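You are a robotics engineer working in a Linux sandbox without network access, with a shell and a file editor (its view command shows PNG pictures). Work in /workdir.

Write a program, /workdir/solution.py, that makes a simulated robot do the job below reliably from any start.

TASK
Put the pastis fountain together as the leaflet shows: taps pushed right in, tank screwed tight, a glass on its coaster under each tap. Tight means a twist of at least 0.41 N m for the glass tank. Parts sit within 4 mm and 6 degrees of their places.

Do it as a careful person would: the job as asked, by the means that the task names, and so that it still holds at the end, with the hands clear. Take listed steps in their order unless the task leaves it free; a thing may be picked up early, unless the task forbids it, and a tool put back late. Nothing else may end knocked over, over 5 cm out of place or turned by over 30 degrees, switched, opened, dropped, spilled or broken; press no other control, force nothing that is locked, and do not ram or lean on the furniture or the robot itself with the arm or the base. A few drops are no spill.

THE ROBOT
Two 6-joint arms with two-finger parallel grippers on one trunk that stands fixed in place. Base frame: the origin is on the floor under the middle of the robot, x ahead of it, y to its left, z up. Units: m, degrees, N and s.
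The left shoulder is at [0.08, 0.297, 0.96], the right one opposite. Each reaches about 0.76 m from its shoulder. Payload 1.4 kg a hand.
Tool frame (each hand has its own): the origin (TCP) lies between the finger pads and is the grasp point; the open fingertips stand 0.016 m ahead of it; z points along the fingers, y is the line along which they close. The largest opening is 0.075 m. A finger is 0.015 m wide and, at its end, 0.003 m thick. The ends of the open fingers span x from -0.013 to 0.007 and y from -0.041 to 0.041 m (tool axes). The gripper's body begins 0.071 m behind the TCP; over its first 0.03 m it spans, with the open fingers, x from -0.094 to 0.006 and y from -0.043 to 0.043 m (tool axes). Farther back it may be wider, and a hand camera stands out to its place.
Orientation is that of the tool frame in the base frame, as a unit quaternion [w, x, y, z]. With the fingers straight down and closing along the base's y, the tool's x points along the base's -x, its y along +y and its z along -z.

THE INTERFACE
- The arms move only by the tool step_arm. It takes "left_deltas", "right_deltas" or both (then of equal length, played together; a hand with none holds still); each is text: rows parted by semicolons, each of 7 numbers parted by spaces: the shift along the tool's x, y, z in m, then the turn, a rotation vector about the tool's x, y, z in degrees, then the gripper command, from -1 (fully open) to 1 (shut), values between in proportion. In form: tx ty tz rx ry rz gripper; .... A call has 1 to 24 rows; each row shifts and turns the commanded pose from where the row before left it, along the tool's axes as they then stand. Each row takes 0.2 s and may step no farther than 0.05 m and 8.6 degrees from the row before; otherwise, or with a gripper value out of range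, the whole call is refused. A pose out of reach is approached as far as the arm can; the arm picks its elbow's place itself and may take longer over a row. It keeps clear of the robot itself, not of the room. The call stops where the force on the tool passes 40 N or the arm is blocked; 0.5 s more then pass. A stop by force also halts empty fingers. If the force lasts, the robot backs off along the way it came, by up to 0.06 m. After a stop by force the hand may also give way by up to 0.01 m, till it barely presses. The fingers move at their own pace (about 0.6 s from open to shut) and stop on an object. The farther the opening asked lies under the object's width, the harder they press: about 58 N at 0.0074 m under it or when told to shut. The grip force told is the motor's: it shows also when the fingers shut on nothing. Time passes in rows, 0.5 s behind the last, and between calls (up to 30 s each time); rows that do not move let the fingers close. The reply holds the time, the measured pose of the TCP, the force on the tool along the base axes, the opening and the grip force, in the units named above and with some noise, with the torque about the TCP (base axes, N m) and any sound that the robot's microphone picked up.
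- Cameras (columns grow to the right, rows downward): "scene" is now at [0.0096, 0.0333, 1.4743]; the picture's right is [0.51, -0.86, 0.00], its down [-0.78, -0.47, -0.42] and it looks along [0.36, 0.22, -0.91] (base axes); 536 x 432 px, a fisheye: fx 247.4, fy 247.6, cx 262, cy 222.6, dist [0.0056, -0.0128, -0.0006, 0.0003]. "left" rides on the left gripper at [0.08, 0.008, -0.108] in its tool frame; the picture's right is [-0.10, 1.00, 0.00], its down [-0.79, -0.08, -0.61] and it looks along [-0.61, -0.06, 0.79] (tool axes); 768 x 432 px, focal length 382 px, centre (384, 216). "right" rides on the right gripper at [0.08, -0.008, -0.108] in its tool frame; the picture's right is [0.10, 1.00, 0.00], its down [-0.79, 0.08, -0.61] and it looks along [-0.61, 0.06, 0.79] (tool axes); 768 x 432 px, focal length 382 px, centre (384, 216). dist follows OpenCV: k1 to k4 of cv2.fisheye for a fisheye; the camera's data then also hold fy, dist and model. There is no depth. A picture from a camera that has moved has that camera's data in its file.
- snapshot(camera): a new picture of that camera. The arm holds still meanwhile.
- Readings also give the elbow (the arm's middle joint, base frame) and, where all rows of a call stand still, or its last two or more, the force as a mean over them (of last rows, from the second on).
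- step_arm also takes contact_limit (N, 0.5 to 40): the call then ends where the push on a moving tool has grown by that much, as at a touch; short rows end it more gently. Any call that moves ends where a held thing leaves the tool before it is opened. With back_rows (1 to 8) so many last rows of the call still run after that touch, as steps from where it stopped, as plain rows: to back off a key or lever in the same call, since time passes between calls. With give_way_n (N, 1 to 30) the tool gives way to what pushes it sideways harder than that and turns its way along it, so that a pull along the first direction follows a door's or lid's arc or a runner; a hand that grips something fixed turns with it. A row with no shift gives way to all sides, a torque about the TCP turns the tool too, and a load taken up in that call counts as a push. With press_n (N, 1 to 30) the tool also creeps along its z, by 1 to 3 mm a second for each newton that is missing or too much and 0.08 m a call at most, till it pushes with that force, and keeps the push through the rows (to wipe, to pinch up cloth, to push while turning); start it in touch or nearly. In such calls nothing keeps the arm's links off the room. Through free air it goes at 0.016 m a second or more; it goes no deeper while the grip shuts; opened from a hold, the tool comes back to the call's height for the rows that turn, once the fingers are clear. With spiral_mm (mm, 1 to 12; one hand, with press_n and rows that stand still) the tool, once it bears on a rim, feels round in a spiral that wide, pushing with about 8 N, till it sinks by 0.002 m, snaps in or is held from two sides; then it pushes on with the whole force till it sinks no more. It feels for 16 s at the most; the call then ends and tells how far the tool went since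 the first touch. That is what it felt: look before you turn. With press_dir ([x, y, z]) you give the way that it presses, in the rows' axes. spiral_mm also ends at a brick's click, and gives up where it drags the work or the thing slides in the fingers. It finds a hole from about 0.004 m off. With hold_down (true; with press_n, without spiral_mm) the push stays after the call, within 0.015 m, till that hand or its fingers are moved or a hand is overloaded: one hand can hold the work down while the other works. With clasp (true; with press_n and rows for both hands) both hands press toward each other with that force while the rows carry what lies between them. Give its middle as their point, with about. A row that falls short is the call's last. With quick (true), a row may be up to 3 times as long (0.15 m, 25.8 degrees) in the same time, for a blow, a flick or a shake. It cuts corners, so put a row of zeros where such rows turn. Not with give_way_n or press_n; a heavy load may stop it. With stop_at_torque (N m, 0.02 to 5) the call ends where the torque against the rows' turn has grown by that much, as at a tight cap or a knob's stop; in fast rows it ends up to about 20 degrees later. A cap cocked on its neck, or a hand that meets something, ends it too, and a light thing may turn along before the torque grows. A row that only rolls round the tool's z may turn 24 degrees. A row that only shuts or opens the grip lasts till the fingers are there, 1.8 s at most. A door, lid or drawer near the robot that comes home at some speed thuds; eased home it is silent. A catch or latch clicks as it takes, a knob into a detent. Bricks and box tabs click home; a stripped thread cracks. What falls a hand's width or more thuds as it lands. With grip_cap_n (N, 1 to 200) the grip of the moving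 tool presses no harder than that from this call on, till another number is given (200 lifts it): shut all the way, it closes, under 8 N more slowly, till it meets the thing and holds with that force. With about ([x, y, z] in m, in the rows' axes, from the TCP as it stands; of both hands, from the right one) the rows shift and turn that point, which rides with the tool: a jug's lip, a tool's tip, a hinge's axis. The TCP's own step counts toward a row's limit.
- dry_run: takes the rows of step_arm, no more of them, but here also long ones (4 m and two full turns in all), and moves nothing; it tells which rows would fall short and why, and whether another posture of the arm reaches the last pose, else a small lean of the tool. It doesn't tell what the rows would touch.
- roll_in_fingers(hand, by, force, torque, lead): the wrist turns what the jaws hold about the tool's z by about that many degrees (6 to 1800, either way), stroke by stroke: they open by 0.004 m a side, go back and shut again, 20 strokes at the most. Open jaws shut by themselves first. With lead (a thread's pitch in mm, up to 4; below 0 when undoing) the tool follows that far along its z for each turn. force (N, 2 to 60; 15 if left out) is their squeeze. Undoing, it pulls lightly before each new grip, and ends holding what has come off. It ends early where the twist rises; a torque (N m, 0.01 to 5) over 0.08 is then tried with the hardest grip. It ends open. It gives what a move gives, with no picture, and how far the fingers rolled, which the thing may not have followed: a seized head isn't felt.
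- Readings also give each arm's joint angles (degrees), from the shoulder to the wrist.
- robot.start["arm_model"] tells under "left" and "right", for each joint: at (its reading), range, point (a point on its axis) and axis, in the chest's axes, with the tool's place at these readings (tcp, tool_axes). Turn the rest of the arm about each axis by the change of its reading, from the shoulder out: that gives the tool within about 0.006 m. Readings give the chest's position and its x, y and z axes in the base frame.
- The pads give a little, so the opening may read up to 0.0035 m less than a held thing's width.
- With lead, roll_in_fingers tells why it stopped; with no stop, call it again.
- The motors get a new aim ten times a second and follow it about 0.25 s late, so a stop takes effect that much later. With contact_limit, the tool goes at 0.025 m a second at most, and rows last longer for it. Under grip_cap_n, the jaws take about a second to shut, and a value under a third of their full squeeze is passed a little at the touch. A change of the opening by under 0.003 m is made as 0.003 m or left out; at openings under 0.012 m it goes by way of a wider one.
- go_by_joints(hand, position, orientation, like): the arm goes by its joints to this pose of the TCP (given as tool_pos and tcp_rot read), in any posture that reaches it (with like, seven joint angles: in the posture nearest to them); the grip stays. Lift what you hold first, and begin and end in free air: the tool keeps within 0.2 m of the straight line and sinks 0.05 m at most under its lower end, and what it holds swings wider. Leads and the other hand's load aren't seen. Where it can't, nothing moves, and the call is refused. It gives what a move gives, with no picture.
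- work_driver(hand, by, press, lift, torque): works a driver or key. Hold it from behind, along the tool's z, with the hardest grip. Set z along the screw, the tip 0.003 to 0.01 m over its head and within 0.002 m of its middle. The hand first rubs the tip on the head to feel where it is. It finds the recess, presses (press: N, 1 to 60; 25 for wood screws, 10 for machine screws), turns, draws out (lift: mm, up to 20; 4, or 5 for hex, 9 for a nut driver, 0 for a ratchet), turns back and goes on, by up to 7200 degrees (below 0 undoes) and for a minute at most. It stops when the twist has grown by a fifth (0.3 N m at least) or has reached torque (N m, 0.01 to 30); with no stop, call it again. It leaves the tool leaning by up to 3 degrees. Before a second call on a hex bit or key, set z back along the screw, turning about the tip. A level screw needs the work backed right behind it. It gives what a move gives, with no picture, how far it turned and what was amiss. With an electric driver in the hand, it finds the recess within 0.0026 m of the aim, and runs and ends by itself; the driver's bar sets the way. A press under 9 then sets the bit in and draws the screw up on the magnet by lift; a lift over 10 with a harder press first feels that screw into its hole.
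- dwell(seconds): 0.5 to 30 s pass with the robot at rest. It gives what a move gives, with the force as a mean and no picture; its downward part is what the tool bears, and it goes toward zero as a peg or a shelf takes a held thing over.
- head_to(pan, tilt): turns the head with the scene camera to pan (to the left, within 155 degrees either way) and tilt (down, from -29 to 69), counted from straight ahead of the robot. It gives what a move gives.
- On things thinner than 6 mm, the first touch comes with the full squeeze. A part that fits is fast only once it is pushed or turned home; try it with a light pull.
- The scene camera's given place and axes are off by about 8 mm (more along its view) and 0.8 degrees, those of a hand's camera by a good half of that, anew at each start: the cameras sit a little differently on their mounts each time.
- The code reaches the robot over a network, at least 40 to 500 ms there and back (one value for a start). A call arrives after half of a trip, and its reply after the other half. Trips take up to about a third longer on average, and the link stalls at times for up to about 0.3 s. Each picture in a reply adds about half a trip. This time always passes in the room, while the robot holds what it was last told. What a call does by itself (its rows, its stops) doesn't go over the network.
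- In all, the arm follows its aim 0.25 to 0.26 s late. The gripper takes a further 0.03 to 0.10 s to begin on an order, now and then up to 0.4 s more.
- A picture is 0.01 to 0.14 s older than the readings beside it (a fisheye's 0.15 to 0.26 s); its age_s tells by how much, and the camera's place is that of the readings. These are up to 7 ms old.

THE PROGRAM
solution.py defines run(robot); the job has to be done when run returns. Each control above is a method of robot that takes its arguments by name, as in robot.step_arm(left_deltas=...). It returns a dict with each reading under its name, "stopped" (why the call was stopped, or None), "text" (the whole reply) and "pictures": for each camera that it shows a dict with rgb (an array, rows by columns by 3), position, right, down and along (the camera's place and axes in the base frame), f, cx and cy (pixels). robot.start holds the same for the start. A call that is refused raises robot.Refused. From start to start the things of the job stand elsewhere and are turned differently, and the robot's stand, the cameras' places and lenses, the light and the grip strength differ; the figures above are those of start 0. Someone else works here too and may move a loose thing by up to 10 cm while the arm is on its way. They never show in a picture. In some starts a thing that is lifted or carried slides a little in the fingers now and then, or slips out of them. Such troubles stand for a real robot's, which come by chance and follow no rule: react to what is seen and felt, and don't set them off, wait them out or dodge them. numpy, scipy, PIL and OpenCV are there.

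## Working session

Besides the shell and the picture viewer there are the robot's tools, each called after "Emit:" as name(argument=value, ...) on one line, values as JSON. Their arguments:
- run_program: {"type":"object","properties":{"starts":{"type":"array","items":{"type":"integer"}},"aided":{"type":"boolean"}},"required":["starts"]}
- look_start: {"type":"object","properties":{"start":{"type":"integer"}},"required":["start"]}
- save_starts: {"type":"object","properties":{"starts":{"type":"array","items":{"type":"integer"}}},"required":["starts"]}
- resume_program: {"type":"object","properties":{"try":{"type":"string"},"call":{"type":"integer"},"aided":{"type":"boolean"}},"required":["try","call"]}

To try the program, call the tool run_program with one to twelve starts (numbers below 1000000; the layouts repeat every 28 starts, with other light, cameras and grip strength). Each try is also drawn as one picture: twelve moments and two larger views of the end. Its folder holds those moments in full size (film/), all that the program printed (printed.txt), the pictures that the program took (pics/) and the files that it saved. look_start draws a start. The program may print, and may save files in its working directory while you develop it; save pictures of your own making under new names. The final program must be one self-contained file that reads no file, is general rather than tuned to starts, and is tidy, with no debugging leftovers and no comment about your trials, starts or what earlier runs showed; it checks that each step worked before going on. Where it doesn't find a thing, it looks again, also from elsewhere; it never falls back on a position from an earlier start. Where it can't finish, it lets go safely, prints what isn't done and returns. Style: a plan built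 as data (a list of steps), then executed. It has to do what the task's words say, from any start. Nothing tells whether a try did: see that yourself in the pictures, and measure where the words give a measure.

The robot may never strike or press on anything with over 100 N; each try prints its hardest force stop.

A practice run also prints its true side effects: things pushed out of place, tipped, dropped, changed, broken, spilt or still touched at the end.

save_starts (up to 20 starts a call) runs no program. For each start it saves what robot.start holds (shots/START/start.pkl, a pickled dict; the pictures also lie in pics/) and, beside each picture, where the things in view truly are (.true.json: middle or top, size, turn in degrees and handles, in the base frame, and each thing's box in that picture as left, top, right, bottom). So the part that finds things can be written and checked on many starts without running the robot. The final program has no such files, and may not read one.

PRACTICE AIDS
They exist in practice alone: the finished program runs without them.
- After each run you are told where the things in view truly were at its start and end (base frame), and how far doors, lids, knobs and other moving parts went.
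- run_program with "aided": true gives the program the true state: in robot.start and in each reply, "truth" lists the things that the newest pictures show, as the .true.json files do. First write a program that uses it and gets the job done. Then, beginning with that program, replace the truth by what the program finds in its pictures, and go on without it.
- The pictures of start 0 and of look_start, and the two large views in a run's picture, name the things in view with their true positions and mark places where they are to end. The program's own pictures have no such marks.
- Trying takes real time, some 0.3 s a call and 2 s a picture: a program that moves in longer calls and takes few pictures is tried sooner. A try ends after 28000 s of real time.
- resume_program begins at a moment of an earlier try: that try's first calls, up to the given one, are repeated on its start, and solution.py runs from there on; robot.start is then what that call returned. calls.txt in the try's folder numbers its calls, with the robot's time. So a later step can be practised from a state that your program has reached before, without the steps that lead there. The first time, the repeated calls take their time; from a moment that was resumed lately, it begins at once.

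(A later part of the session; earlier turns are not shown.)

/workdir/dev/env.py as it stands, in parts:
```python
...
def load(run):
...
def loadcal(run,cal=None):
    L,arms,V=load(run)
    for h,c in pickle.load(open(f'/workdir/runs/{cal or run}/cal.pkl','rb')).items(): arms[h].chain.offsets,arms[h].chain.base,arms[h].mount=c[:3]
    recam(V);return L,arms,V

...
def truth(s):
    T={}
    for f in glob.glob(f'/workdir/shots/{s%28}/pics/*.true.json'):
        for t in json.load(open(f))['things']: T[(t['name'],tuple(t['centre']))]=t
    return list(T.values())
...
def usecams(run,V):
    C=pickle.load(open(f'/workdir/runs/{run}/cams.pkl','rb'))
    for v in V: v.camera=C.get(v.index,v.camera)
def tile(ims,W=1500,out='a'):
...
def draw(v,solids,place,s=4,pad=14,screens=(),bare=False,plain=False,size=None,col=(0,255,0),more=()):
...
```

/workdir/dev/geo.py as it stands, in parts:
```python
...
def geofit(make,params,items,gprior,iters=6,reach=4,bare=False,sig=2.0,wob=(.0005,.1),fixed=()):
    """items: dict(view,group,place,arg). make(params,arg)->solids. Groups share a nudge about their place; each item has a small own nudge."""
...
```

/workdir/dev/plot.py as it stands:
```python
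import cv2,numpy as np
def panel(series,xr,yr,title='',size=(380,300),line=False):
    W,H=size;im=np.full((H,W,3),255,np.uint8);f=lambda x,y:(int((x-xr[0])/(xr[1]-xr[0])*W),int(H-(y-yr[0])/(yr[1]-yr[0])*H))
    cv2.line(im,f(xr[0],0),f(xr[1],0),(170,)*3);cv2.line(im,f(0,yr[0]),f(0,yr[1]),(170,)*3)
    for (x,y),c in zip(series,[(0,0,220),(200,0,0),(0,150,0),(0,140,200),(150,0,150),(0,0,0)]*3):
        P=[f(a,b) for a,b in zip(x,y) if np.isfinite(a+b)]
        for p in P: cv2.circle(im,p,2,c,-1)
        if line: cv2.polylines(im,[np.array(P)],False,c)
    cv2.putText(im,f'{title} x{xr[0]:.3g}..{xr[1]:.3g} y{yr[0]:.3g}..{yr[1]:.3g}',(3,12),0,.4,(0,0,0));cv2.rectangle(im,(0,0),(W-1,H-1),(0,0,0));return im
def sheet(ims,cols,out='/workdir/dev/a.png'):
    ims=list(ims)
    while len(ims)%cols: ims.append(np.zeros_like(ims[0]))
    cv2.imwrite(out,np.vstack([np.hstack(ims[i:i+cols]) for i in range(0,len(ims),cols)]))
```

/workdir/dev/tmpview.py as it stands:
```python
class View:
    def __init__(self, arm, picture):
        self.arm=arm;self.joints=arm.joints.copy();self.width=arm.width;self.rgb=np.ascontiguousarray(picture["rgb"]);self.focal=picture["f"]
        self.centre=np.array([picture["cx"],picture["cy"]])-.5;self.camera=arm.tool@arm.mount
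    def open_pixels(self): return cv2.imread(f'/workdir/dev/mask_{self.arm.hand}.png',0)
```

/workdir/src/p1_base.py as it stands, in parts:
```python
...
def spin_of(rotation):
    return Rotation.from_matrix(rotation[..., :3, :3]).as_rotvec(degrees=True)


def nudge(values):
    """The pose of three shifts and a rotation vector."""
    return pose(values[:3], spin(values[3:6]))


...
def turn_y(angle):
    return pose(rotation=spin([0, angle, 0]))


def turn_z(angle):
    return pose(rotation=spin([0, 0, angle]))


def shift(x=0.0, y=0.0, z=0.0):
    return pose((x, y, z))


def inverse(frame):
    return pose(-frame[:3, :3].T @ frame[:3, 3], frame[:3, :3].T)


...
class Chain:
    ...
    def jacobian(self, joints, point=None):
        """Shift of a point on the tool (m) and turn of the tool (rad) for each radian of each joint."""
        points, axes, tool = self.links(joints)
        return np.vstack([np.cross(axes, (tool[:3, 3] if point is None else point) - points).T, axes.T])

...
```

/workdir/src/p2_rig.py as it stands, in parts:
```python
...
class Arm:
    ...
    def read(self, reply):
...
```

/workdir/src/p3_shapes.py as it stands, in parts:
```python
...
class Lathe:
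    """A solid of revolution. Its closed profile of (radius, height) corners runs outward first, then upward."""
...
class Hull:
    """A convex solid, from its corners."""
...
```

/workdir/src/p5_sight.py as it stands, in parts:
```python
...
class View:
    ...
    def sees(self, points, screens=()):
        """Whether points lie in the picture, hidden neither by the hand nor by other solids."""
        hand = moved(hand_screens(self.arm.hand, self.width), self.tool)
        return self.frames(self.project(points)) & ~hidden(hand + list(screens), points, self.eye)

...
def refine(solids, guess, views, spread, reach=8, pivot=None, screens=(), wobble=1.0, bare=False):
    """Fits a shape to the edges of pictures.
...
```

View /workdir/dev/a.png

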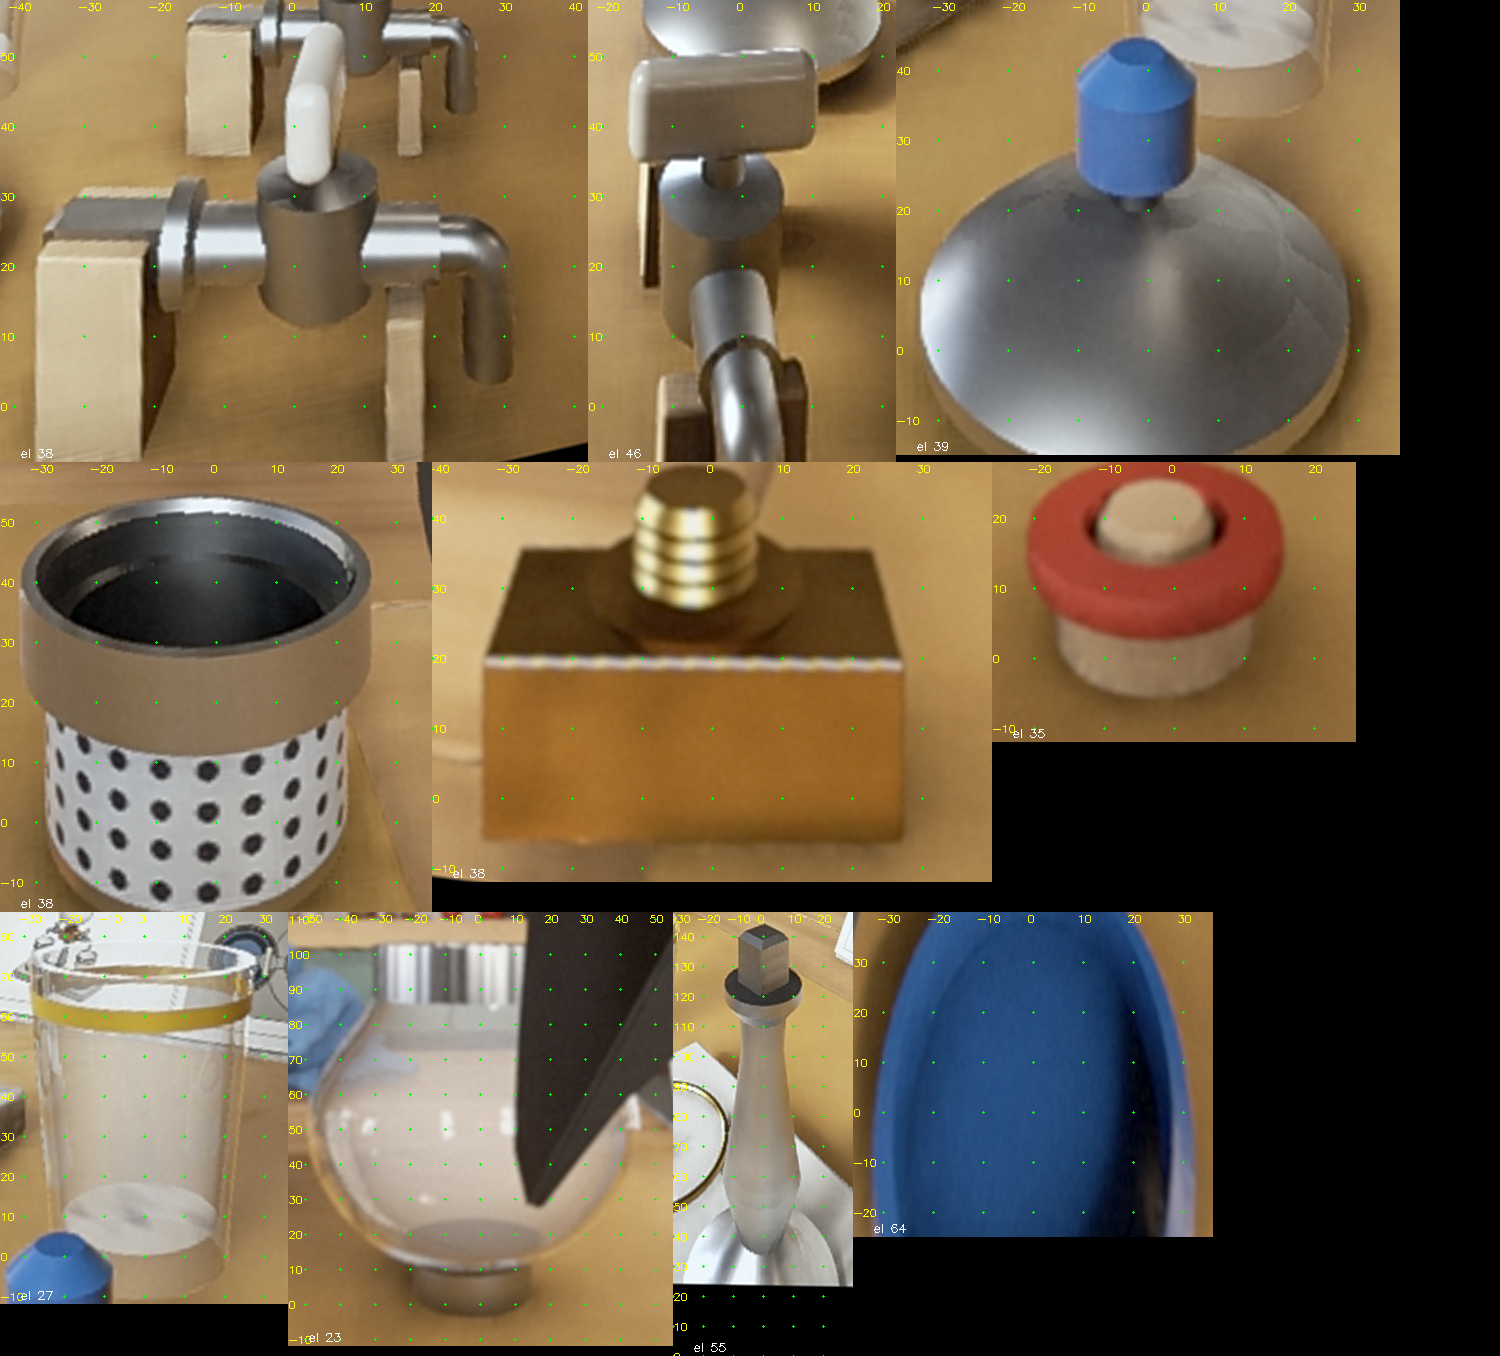

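```bash
cd /workdir && cat > dev/g_parts.py <<'E'
exec(open('/workdir/dev/geo.py').read())
L,arms,V=loadcal('005_start23');usecams('005_start23',V);V=V[:-2]
AX=turn_y(90)
class D(dict): __getattr__=dict.__getitem__
def tap(p,a):
    p=D(p);s=p.ph;c=p.ch
    plug=Hull([(x,y*h,z*h) for x,h in((-p.pl,s-c),(-p.pl+p.cl,s),(.5,s)) for y in(1,-1) for z in(1,-1)])
    body=Lathe([(0,0),(p.cr,0),(p.cr,p.ct),(p.tr,p.ct),(p.tr,p.tl),(0,p.tl)],AX)
    barrel=Lathe([(0,p.b0),(p.br0,p.b0),(p.br,p.b1),(p.sr,p.b1+p.bc),(p.sr,p.l0+1),(0,p.l0+1)],shift(p.bx/1000))
    lever=Hull([(p.bx+x*(p.lt-e[0]),y*(p.lw-e[1]),z+zz*e[2]) for x in(1,-1) for y in(1,-1) for z,zz in((p.l0,1),(p.l1,-1)) for e in((0,1.5,1.5),(1.5,0,1.5),(1.5,1.5,0))])
    neck=rod(p.pr,p.tl-1,p.sx-2,AX);sp=rod(p.pr,p.s0,-2,shift(p.sx/1000))
    cr=[box((p.c0,p.c1),(y*(s+.3),y*p.cw),(-22,p.cz)) for y in(1,-1)]+[box((p.d0,p.d1),(-p.dw,p.dw),(-22,p.dz))]
    return [plug,body,barrel,lever,neck,sp]+cr
def block(p,a):
    p=D(p);return [box((-p.l,p.l),(-p.w,p.w),(0,p.h)),Lathe([(0,p.h-1),(p.dr,p.h-1),(p.dr,p.dh),(p.sr,p.dh),(p.sr,p.t-p.c),(p.sr-p.c2,p.t),(0,p.t)])]+[box((s*(p.l-1),s*(p.l+.02)),(-p.k,p.k),(p.kz-p.k,p.kz+p.k)) for s in(1,-1)]
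def lid(p,a):
    p=D(p);return [Lathe([(0,0),(p.r0,0),(p.r0,p.z0),(p.r,p.z0),(p.r,p.z1),(p.r2,11.5),(p.r3,16),(3,p.z4),(3,p.k0),(p.kr,p.k0),(p.kr,p.k1),(p.kr2,p.t),(0,p.t)])]
def sieve(p,a):
    p=D(p);return [Lathe([(0,0),(p.r00,0),(p.r0,p.z00),(p.r0,p.z0),(p.r,p.z0),(p.r,p.t),(p.ri,p.t),(p.ri2,p.t-p.c),(p.ri2,p.zi),(p.ri3,p.zi),(p.ri3,3),(0,3)])]
def seal(p,a):
    p=D(p);return [Lathe([(p.ri,0),(p.r-p.c,0),(p.r,p.c),(p.r,p.t-p.c),(p.r-p.c,p.t),(p.ri,p.t)]),Lathe([(0,-10),(p.pr,-10),(p.pr,0),(p.pr2,0),(p.pr2,p.pt-1),(p.pr2-1,p.pt),(0,p.pt)])]
def coaster(p,a):
    p=D(p);return [Lathe([(0,0),(p.r0,0),(p.r,p.z0),(p.r,p.t),(p.ri,p.t),(p.ri2,p.f),(0,p.f)])]
def glass(p,a):
    p=D(p);return [Lathe([(0,0),(p.r0,0),(p.r,p.t),(0,p.t)],clear=True),Lathe([(p.b-.3,p.b0),(p.b,p.b0),(p.b+.2,p.b1),(p.b-.1,p.b1)]),Lathe([(0,p.f-.1),(p.fr,p.f-.1),(p.fr,p.f),(0,p.f)],clear=True)]
def tank(p,a):
    p=D(p);return [Lathe([(0,0),(p.n,0),(p.n,p.nz),(0,p.nz)]),Lathe([(0,p.g0),(p.n,p.g0),(p.g1,20),(p.g2,30),(p.g3,42),(p.g4,52),(p.g5,63),(p.g6,74),(p.g7,p.c0),(0,p.c0)],clear=True),Lathe([(p.ci,p.c0),(p.c,p.c0),(p.c,p.t),(p.ci,p.t)])]
def foot(p,a):
    p=D(p);s=p.s;c=p.c
    rings=[Lathe([(p.rr-p.rw,p.h),(p.rr+p.rw,p.h),(p.rr+p.rw*.6,p.h+p.rh),(p.rr-p.rw*.6,p.h+p.rh)],shift(x*p.rx/1000)) for x in(1,-1)]
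    return [box((-p.l,p.l),(-p.w,p.w),(0,p.h)),Lathe([(0,p.h),(p.r0,p.h),(p.r0,p.z0),(p.r1,28),(p.r2,p.z2),(p.r3,p.z3),(p.r35,85),(p.r4,p.z4),(p.r5,p.z5),(p.r5,p.z6),(0,p.z6)]),
      Hull([(x*h,y*h,z) for z,h in((p.z6-1,s),(p.t-p.cz,s),(p.t,s-c)) for x in(1,-1) for y in(1,-1)])]+rings
M=dict(tap=(tap,'little tap',dict(ph=4.5,ch=1,cl=2,pl=16,cr=8,ct=3,tr=5.3,tl=37,b0=-7,br0=7.5,br=8,b1=9,bc=1,sr=3,l0=14,l1=29,bx=19.5,lt=3,lw=13,pr=3.3,sx=44.5,s0=-15,c0=-15,c1=-2,cw=8,cz=4,d0=31,d1=35,dw=8,dz=-5),lambda t:shift(*t['centre'])@turn_z(t['yaw'])@shift(-.016,0,-.007)),
 block=(block,'tap block',dict(l=28,w=13,h=24,dr=15.5,dh=26,sr=8,t=40,c=2,c2=1.5,k=4.7,kz=12),None),
 lid=(lid,'fountain lid',dict(r0=24,z0=6,r=29.5,z1=8,r2=24,r3=14,z4=19,k0=24,kr=8,k1=38,kr2=3.5,t=42),None),
 sieve=(sieve,'ice sieve',dict(r00=22,z00=3,r0=24.5,z0=29,r=28.5,t=43,ri=26.5,ri2=25,c=2,zi=31,ri3=22),None),
 seal=(seal,'rubber seal',dict(ri=9.5,r=18.5,c=.8,t=5,pr=14,pr2=8,pt=7),None),
 coaster=(coaster,'blue coaster',dict(r0=28,z0=2,r=29,t=14,ri=26,ri2=24.5,f=4),None),
 glass=(glass,'pastis glass',dict(r0=22,r=28,t=74,b=27.3,b0=62,b1=66,f=9,fr=19),None),
 tank=(tank,'glass tank',dict(n=16,nz=13,g0=12,g1=30,g2=39,g3=45,g4=47,g5=44,g6=36,g7=28,c0=85,c=28.5,ci=26,t=100),None),
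 foot=(foot,'fountain foot',dict(l=118,w=52,h=16,rx=72,rr=32,rw=1.2,rh=1.8,r0=24,z0=19,r1=16,r2=9,z2=38,r3=11,z3=55,r35=8.5,r4=7,z4=112,r5=12.5,z5=118,z6=122,s=6,c=1.5,cz=2,t=139),None))
for name in sys.argv[1:]:
    f,tn,p,pl=M[name];items=[];print('==',name)
    for k,t in enumerate(t for t in truth(23) if t['name']==tn and not t['tilt']):
        place=pl(t) if pl else shift(*t['centre'][:2],t['foot_top_z'][0])@turn_z(t['yaw'])
        U=[v for v in V if np.linalg.norm(v.eye-t['centre'])<(.36 if name in('foot','glass','tank') else .27) and v.sees(np.array([t['centre']]))[0]]
        fit=refine(f(p,0),place,U,[.004]*3+[1]*3,16);print(len(U),fit.support,(fit.place-place)[:3,3]*1000)
        items+=[dict(view=v,group=k,place=fit.place) for v in U]
    p,g=geofit(f,p,items,np.array([.002]*3+[.5]*3),iters=10,reach=6,sig=1.5,wob=(.0004,.1),fixed=['t'] if name!='tap' else [])
    items.sort(key=lambda I:np.linalg.norm(I['view'].eye-I['fit'][:3,3]))
    globals().setdefault('ims',[]).extend(draw(I['view'],I['solids'],I['fit'],size=490) for I in items[:int(os.environ.get('N',3))])
tile(ims)
E
N=6 python dev/g_parts.py tap block
```

```text
== tap
8 0.25854733161750815 [-2.71  0.31  3.22]
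9 0.30833020227170843 [-2.57  0.12  2.59]
rms 0.52 support 0.44
ph=4.5, ch=1.9, cl=1.6, pl=17.2, cr=8.0, ct=3.2, tr=4.6, tl=37.0, b0=-5.9, br0=7.8, br=8.5, b1=9.3, bc=2.0, sr=2.9, l0=14.3, l1=27.0, bx=20.1, lt=2.8, lw=12.8, pr=3.5, sx=44.0, s0=-16.4, c0=-15.7, c1=-2.0, cw=8.8, cz=3.5, d0=30.2, d1=35.0, dw=8.5, dz=-4.9
  unsure: 
== block
5 0.36982614194985236 [0.95 2.32 3.67]
rms 0.48 support 0.51
l=27.6, w=13.6, h=24.1, dr=15.4, dh=27.2, sr=8.8, c=2.5, c2=1.7, k=4.1, kz=12.0
  unsure: c:0.3 kz:0.3
```

View /workdir/dev/a.png

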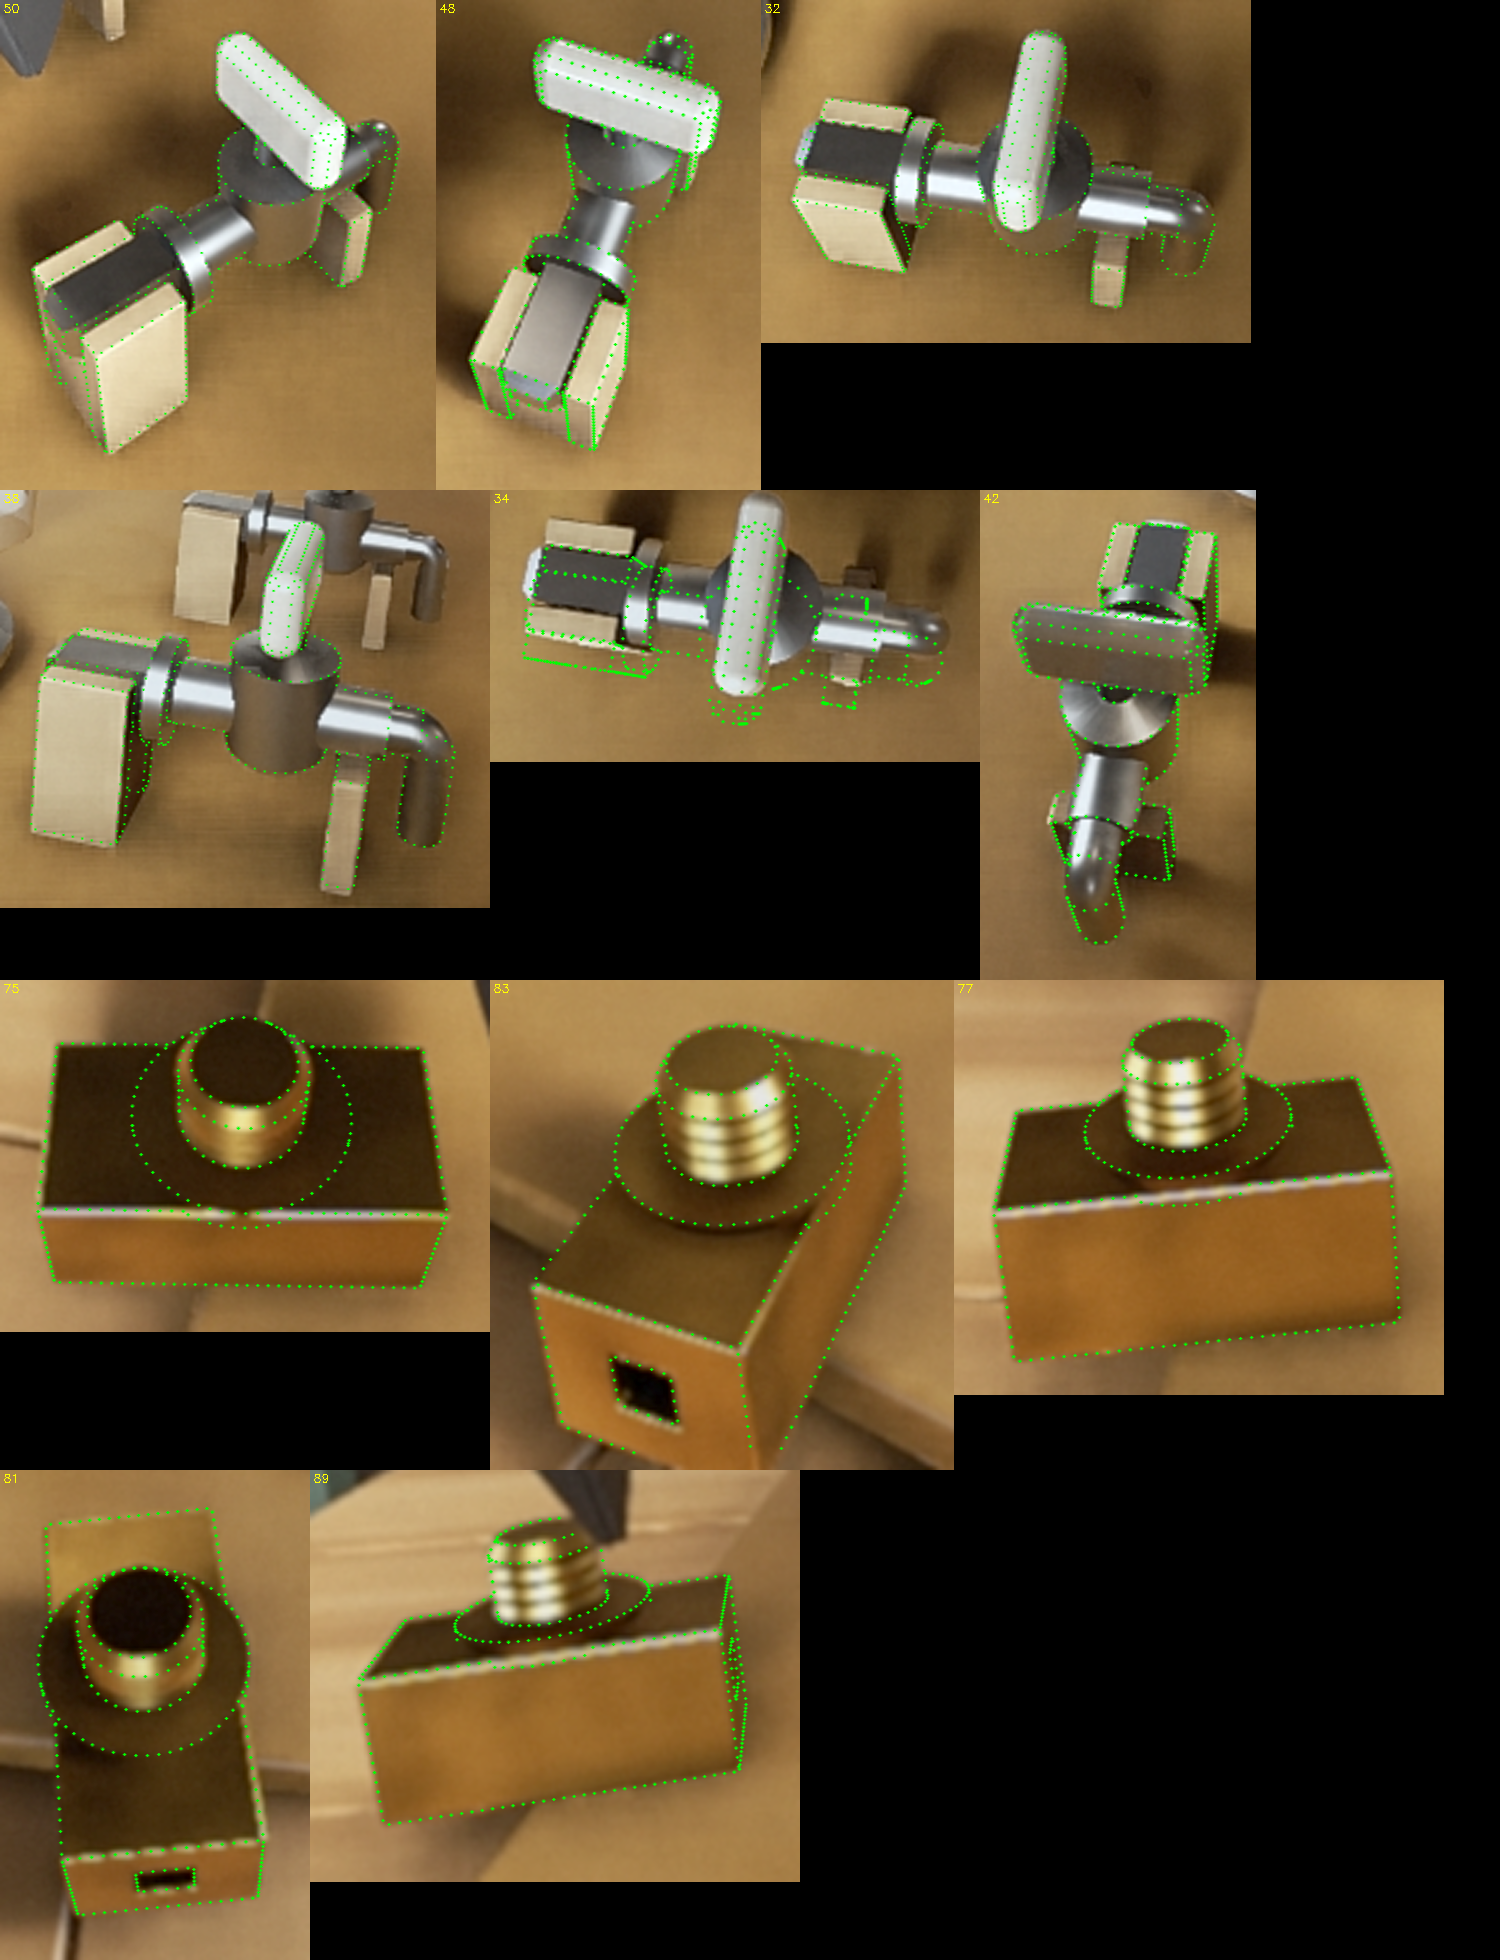

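```bash
cd /workdir && N=2 python dev/g_parts.py lid sieve seal coaster glass tank foot; cat > dev/t10.py <<'E'
exec(open('/workdir/dev/env.py').read())
L,arms,V=loadcal('005_start23');K=[v.camera for v in V];usecams('005_start23',V)
for v,k in list(zip(V,K))[:14]: print(v.index,(v.camera-k)[:3,3]*1000,spin_of(inverse(k)@v.camera),v.joints,L[v.index][2]['pictures']['right'].get('age_s'))
E
python dev/t10.py
```

```text
== lid
9 0.3823965911659044 [-1.27  2.06  2.65]
rms 0.48 support 0.59
r0=23.4, z0=6.5, r=29.8, z1=9.6, r2=27.8, r3=13.6, z4=21.0, k0=26.7, kr=8.4, k1=37.7, kr2=3.9
  unsure: r3:1.2
== sieve
2 0.5167813192812722 [ 2.95  2.72 -0.17]
rms 0.34 support 0.65
r00=22.0, z00=4.7, r0=25.3, z0=29.5, r=29.2, ri=27.0, ri2=25.6, c=2.9, zi=32.7, ri3=22.0
  unsure: r00:0.5 c:0.5
== seal
3 0.5265498972267479 [0.82 2.7  3.63]
rms 0.47 support 0.61
ri=10.1, r=18.1, c=0.1, pr=14.0, pr2=9.5, pt=5.4
  unsure: 
== coaster
1 0.6012194097293974 [-1.65  1.47  2.24]
rms 0.29 support 0.65
r0=28.0, z0=1.4, r=29.2, ri=26.0, ri2=24.2, f=3.8
  unsure: r0:1.5 z0:0.5 f:0.5
== glass
8 0.3213748606330142 [1.37 0.94 1.89]
4 0.34951397149208724 [-0.93  1.99  2.51]
rms 0.42 support 0.36
r0=20.9, r=28.1, b=27.2, b0=62.0, b1=67.0, f=9.9, fr=19.3
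  unsure: 
== tank
6 0.40660580743025354 [0.05 2.02 2.8 ]
rms 0.54 support 0.39
n=20.3, nz=15.1, g0=13.4, g1=30.7, g2=39.2, g3=44.5, g4=45.7, g5=42.6, g6=33.5, g7=28.4, c0=84.9, c=28.4, ci=26.2
  unsure: 
== foot
6 0.4861287545761254 [-0.49  1.59  1.43]
rms 0.46 support 0.61
l=118.4, w=51.3, h=15.9, rx=72.3, rr=33.0, rw=-0.4, rh=2.8, r0=26.8, z0=19.5, r1=14.9, r2=7.7, z2=39.3, r3=12.8, z3=56.8, r35=8.7, r4=6.6, z4=110.7, r5=12.8, z5=117.6, z6=121.8, s=6.0, c=1.7, cz=2.4
  unsure: r1:0.4 z2:0.4 z3:0.5
32 [0.26 0.84 0.54] [-0.16  0.14 -0.1 ] [ 6.18 36.1  98.   45.   90.01  5.8 ] 0.024
34 [ 0.33 -0.14  0.  ] [-0.15  0.02 -0.05] [ 5.14 58.33 66.88 74.45 88.83  4.89] 0.042
36 [-0.13 -0.19  0.19] [-0.08 -0.05  0.12] [  7.26  10.72 134.3    6.99  93.12   6.5 ] 0.032
38 [0.6  0.05 0.3 ] [-0.09  0.    0.03] [ 10.56   1.66 151.76 -17.83  97.51   7.6 ] 0.027
42 [0. 0. 0.] [0. 0. 0.] [ 13.96  28.3  110.49  40.59  89.92 -76.  ] 0.023
44 [0. 0. 0.] [0. 0. 0.] [ -1.03  20.64 120.2   30.68  63.12 -70.01] 0.031
48 [0. 0. 0.] [0. 0. 0.] [ -0.93  28.52 110.2   40.99  89.92  79.5 ] 0.046
50 [-0.96 -0.76 -1.29] [ 0.19 -0.43 -0.09] [  8.35  22.42 116.31  32.3  106.72  58.  ] 0.044
54 [0. 0. 0.] [0. 0. 0.] [-9.66 54.82 60.5  54.09 90.09  0.3 ] 0.025
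56 [0.4  0.43 0.04] [-0.01  0.06 -0.14] [ -9.84  29.53 111.98   0.38  89.71   0.1 ] 0.032
60 [0. 0. 0.] [0. 0. 0.] [18.6  43.97 83.83 51.89 89.8  -1.3 ] 0.047
62 [0.43 0.28 0.28] [-0.1   0.07 -0.12] [ 18.52  10.33 138.63  -7.19  88.89  -1.  ] 0.044
66 [-0.41 -0.58 -0.01] [0.11 0.04 0.16] [36.42 37.95 66.09 55.76 90.59  1.1 ] 0.025
70 [ 0.35 -0.35 -1.29] [ 0.22 -0.03 -0.03] [36.67 34.07 79.69 31.5  90.91  1.2 ] 0.04
```

View /workdir/dev/a.png

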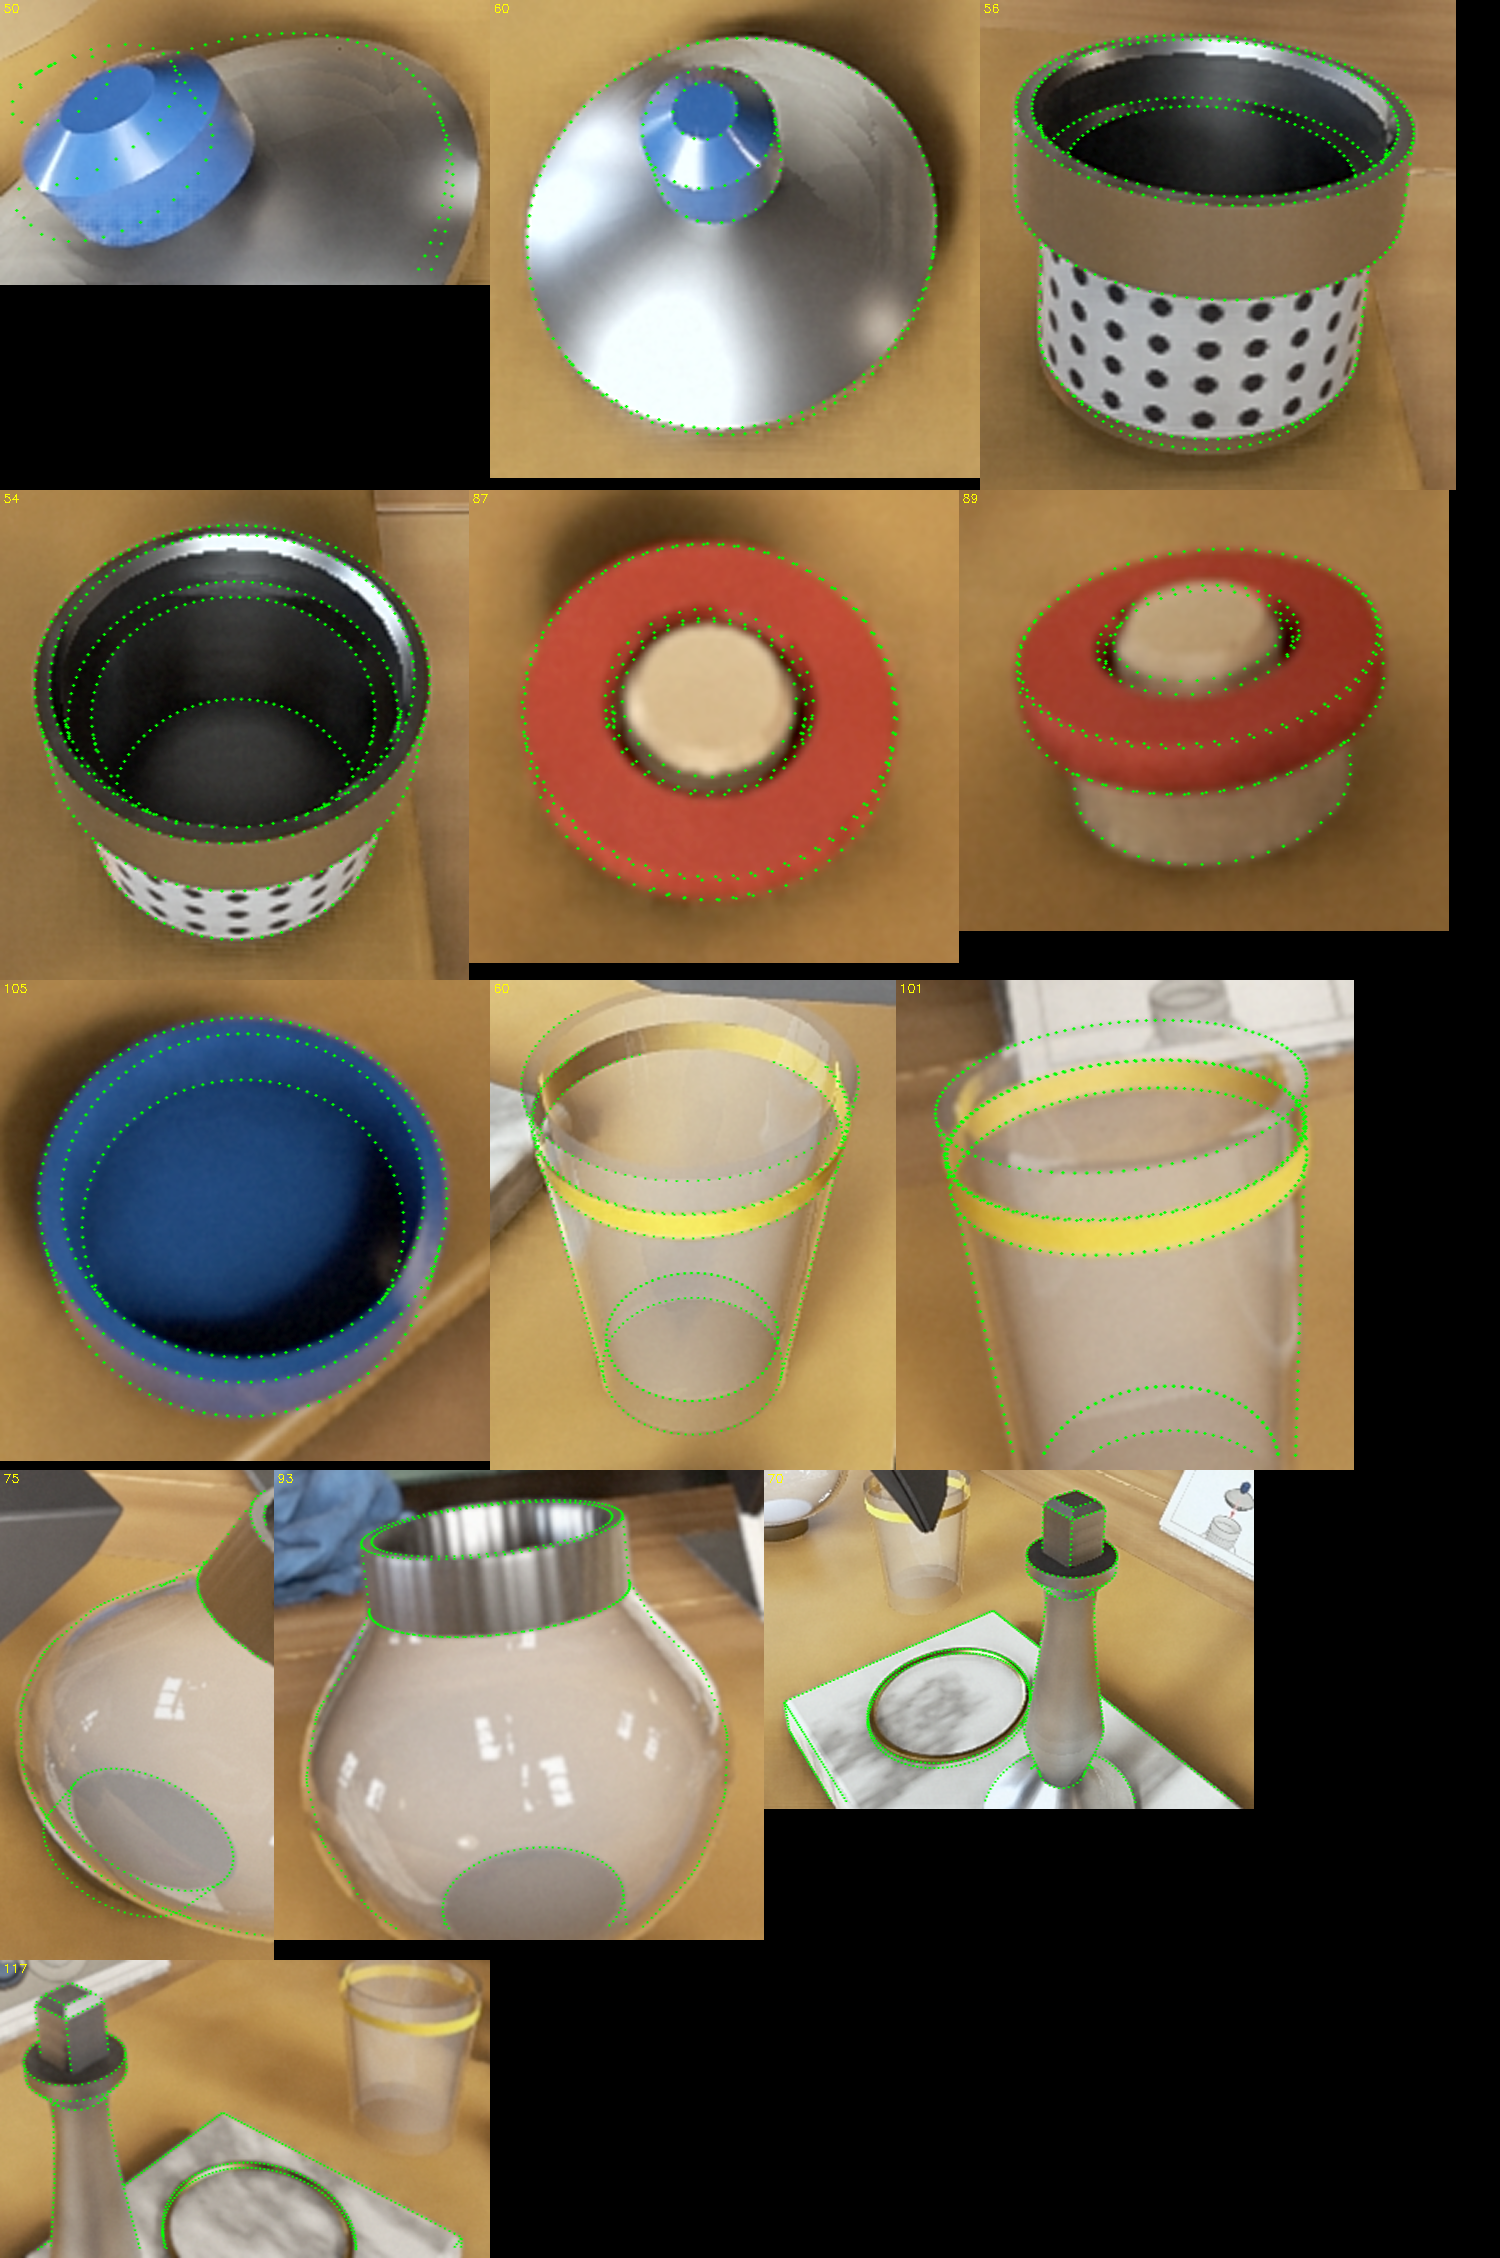

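```bash
cd /workdir && cat > dev/t11.py <<'E'
exec(open('/workdir/dev/env.py').read())
for run in ('008_start0','008_start14','008_start23'):
    L=pickle.load(open(f'/workdir/runs/{run}/log.pkl','rb'));A={h:Arm(h,L[0][2]) for h in HANDS};X=[];Y=[]
    for n,k,r in L[1:]:
        if n!='step_arm': continue
        for h,a in A.items():
            a.read(r)
            for row in k.get(h+'_deltas','').split(';'):
                if row: a.aim=a.aim@nudge(np.array(row.split(),float))
            if h=='left': X.append(a.lag);Y.append(a.told.jacobian(a.joints).T@np.r_[a.force,a.torque])
    X=np.array(X);Y=np.array(Y);print(run,len(X))
    for j in range(6):
        c=np.polyfit(X[:,j],Y[:,j],1);print('  j',j+1,c,'res',np.std(Y[:,j]-np.polyval(c,X[:,j])).round(3),'lag sd',X[:,j].std().round(2),'tau sd',Y[:,j].std().round(2))
E
python dev/t11.py; tail -5 runs/008_start0/calls.txt | cut -c1-300
```

```text
008_start0 103
  j 1 [-0.41 -0.04] res 0.217 lag sd 0.19 tau sd 0.23
  j 2 [0.15 0.19] res 0.474 lag sd 0.48 tau sd 0.48
  j 3 [-1.17  0.58] res 0.785 lag sd 0.46 tau sd 0.95
  j 4 [0.36 0.38] res 0.652 lag sd 0.39 tau sd 0.67
  j 5 [0.04 0.01] res 0.093 lag sd 0.26 tau sd 0.09
  j 6 [-0.12  0.  ] res 0.057 lag sd 0.27 tau sd 0.07
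008_start14 103
  j 1 [-0.5   0.03] res 0.213 lag sd 0.13 tau sd 0.22
  j 2 [0.03 0.05] res 0.457 lag sd 0.49 tau sd 0.46
  j 3 [-1.12  0.11] res 0.765 lag sd 0.44 tau sd 0.91
  j 4 [0.13 0.15] res 0.665 lag sd 0.37 tau sd 0.67
  j 5 [0.01 0.  ] res 0.099 lag sd 0.3 tau sd 0.1
  j 6 [-0.08  0.  ] res 0.053 lag sd 0.31 tau sd 0.06
008_start23 103
  j 1 [-0.31  0.  ] res 0.213 lag sd 0.18 tau sd 0.22
  j 2 [0.08 0.08] res 0.463 lag sd 0.48 tau sd 0.46
  j 3 [-1.17  0.05] res 0.682 lag sd 0.44 tau sd 0.86
  j 4 [0.06 0.17] res 0.59 lag sd 0.32 tau sd 0.59
  j 5 [0.04 0.01] res 0.093 lag sd 0.24 tau sd 0.09
  j 6 [-0.1 -0. ] res 0.047 lag sd 0.31 tau sd 0.06
137 169.9 s snapshot
138 173.2 s step_arm
139 173.3 s snapshot
140 174.8 s head_to
141 174.9 s snapshot
```

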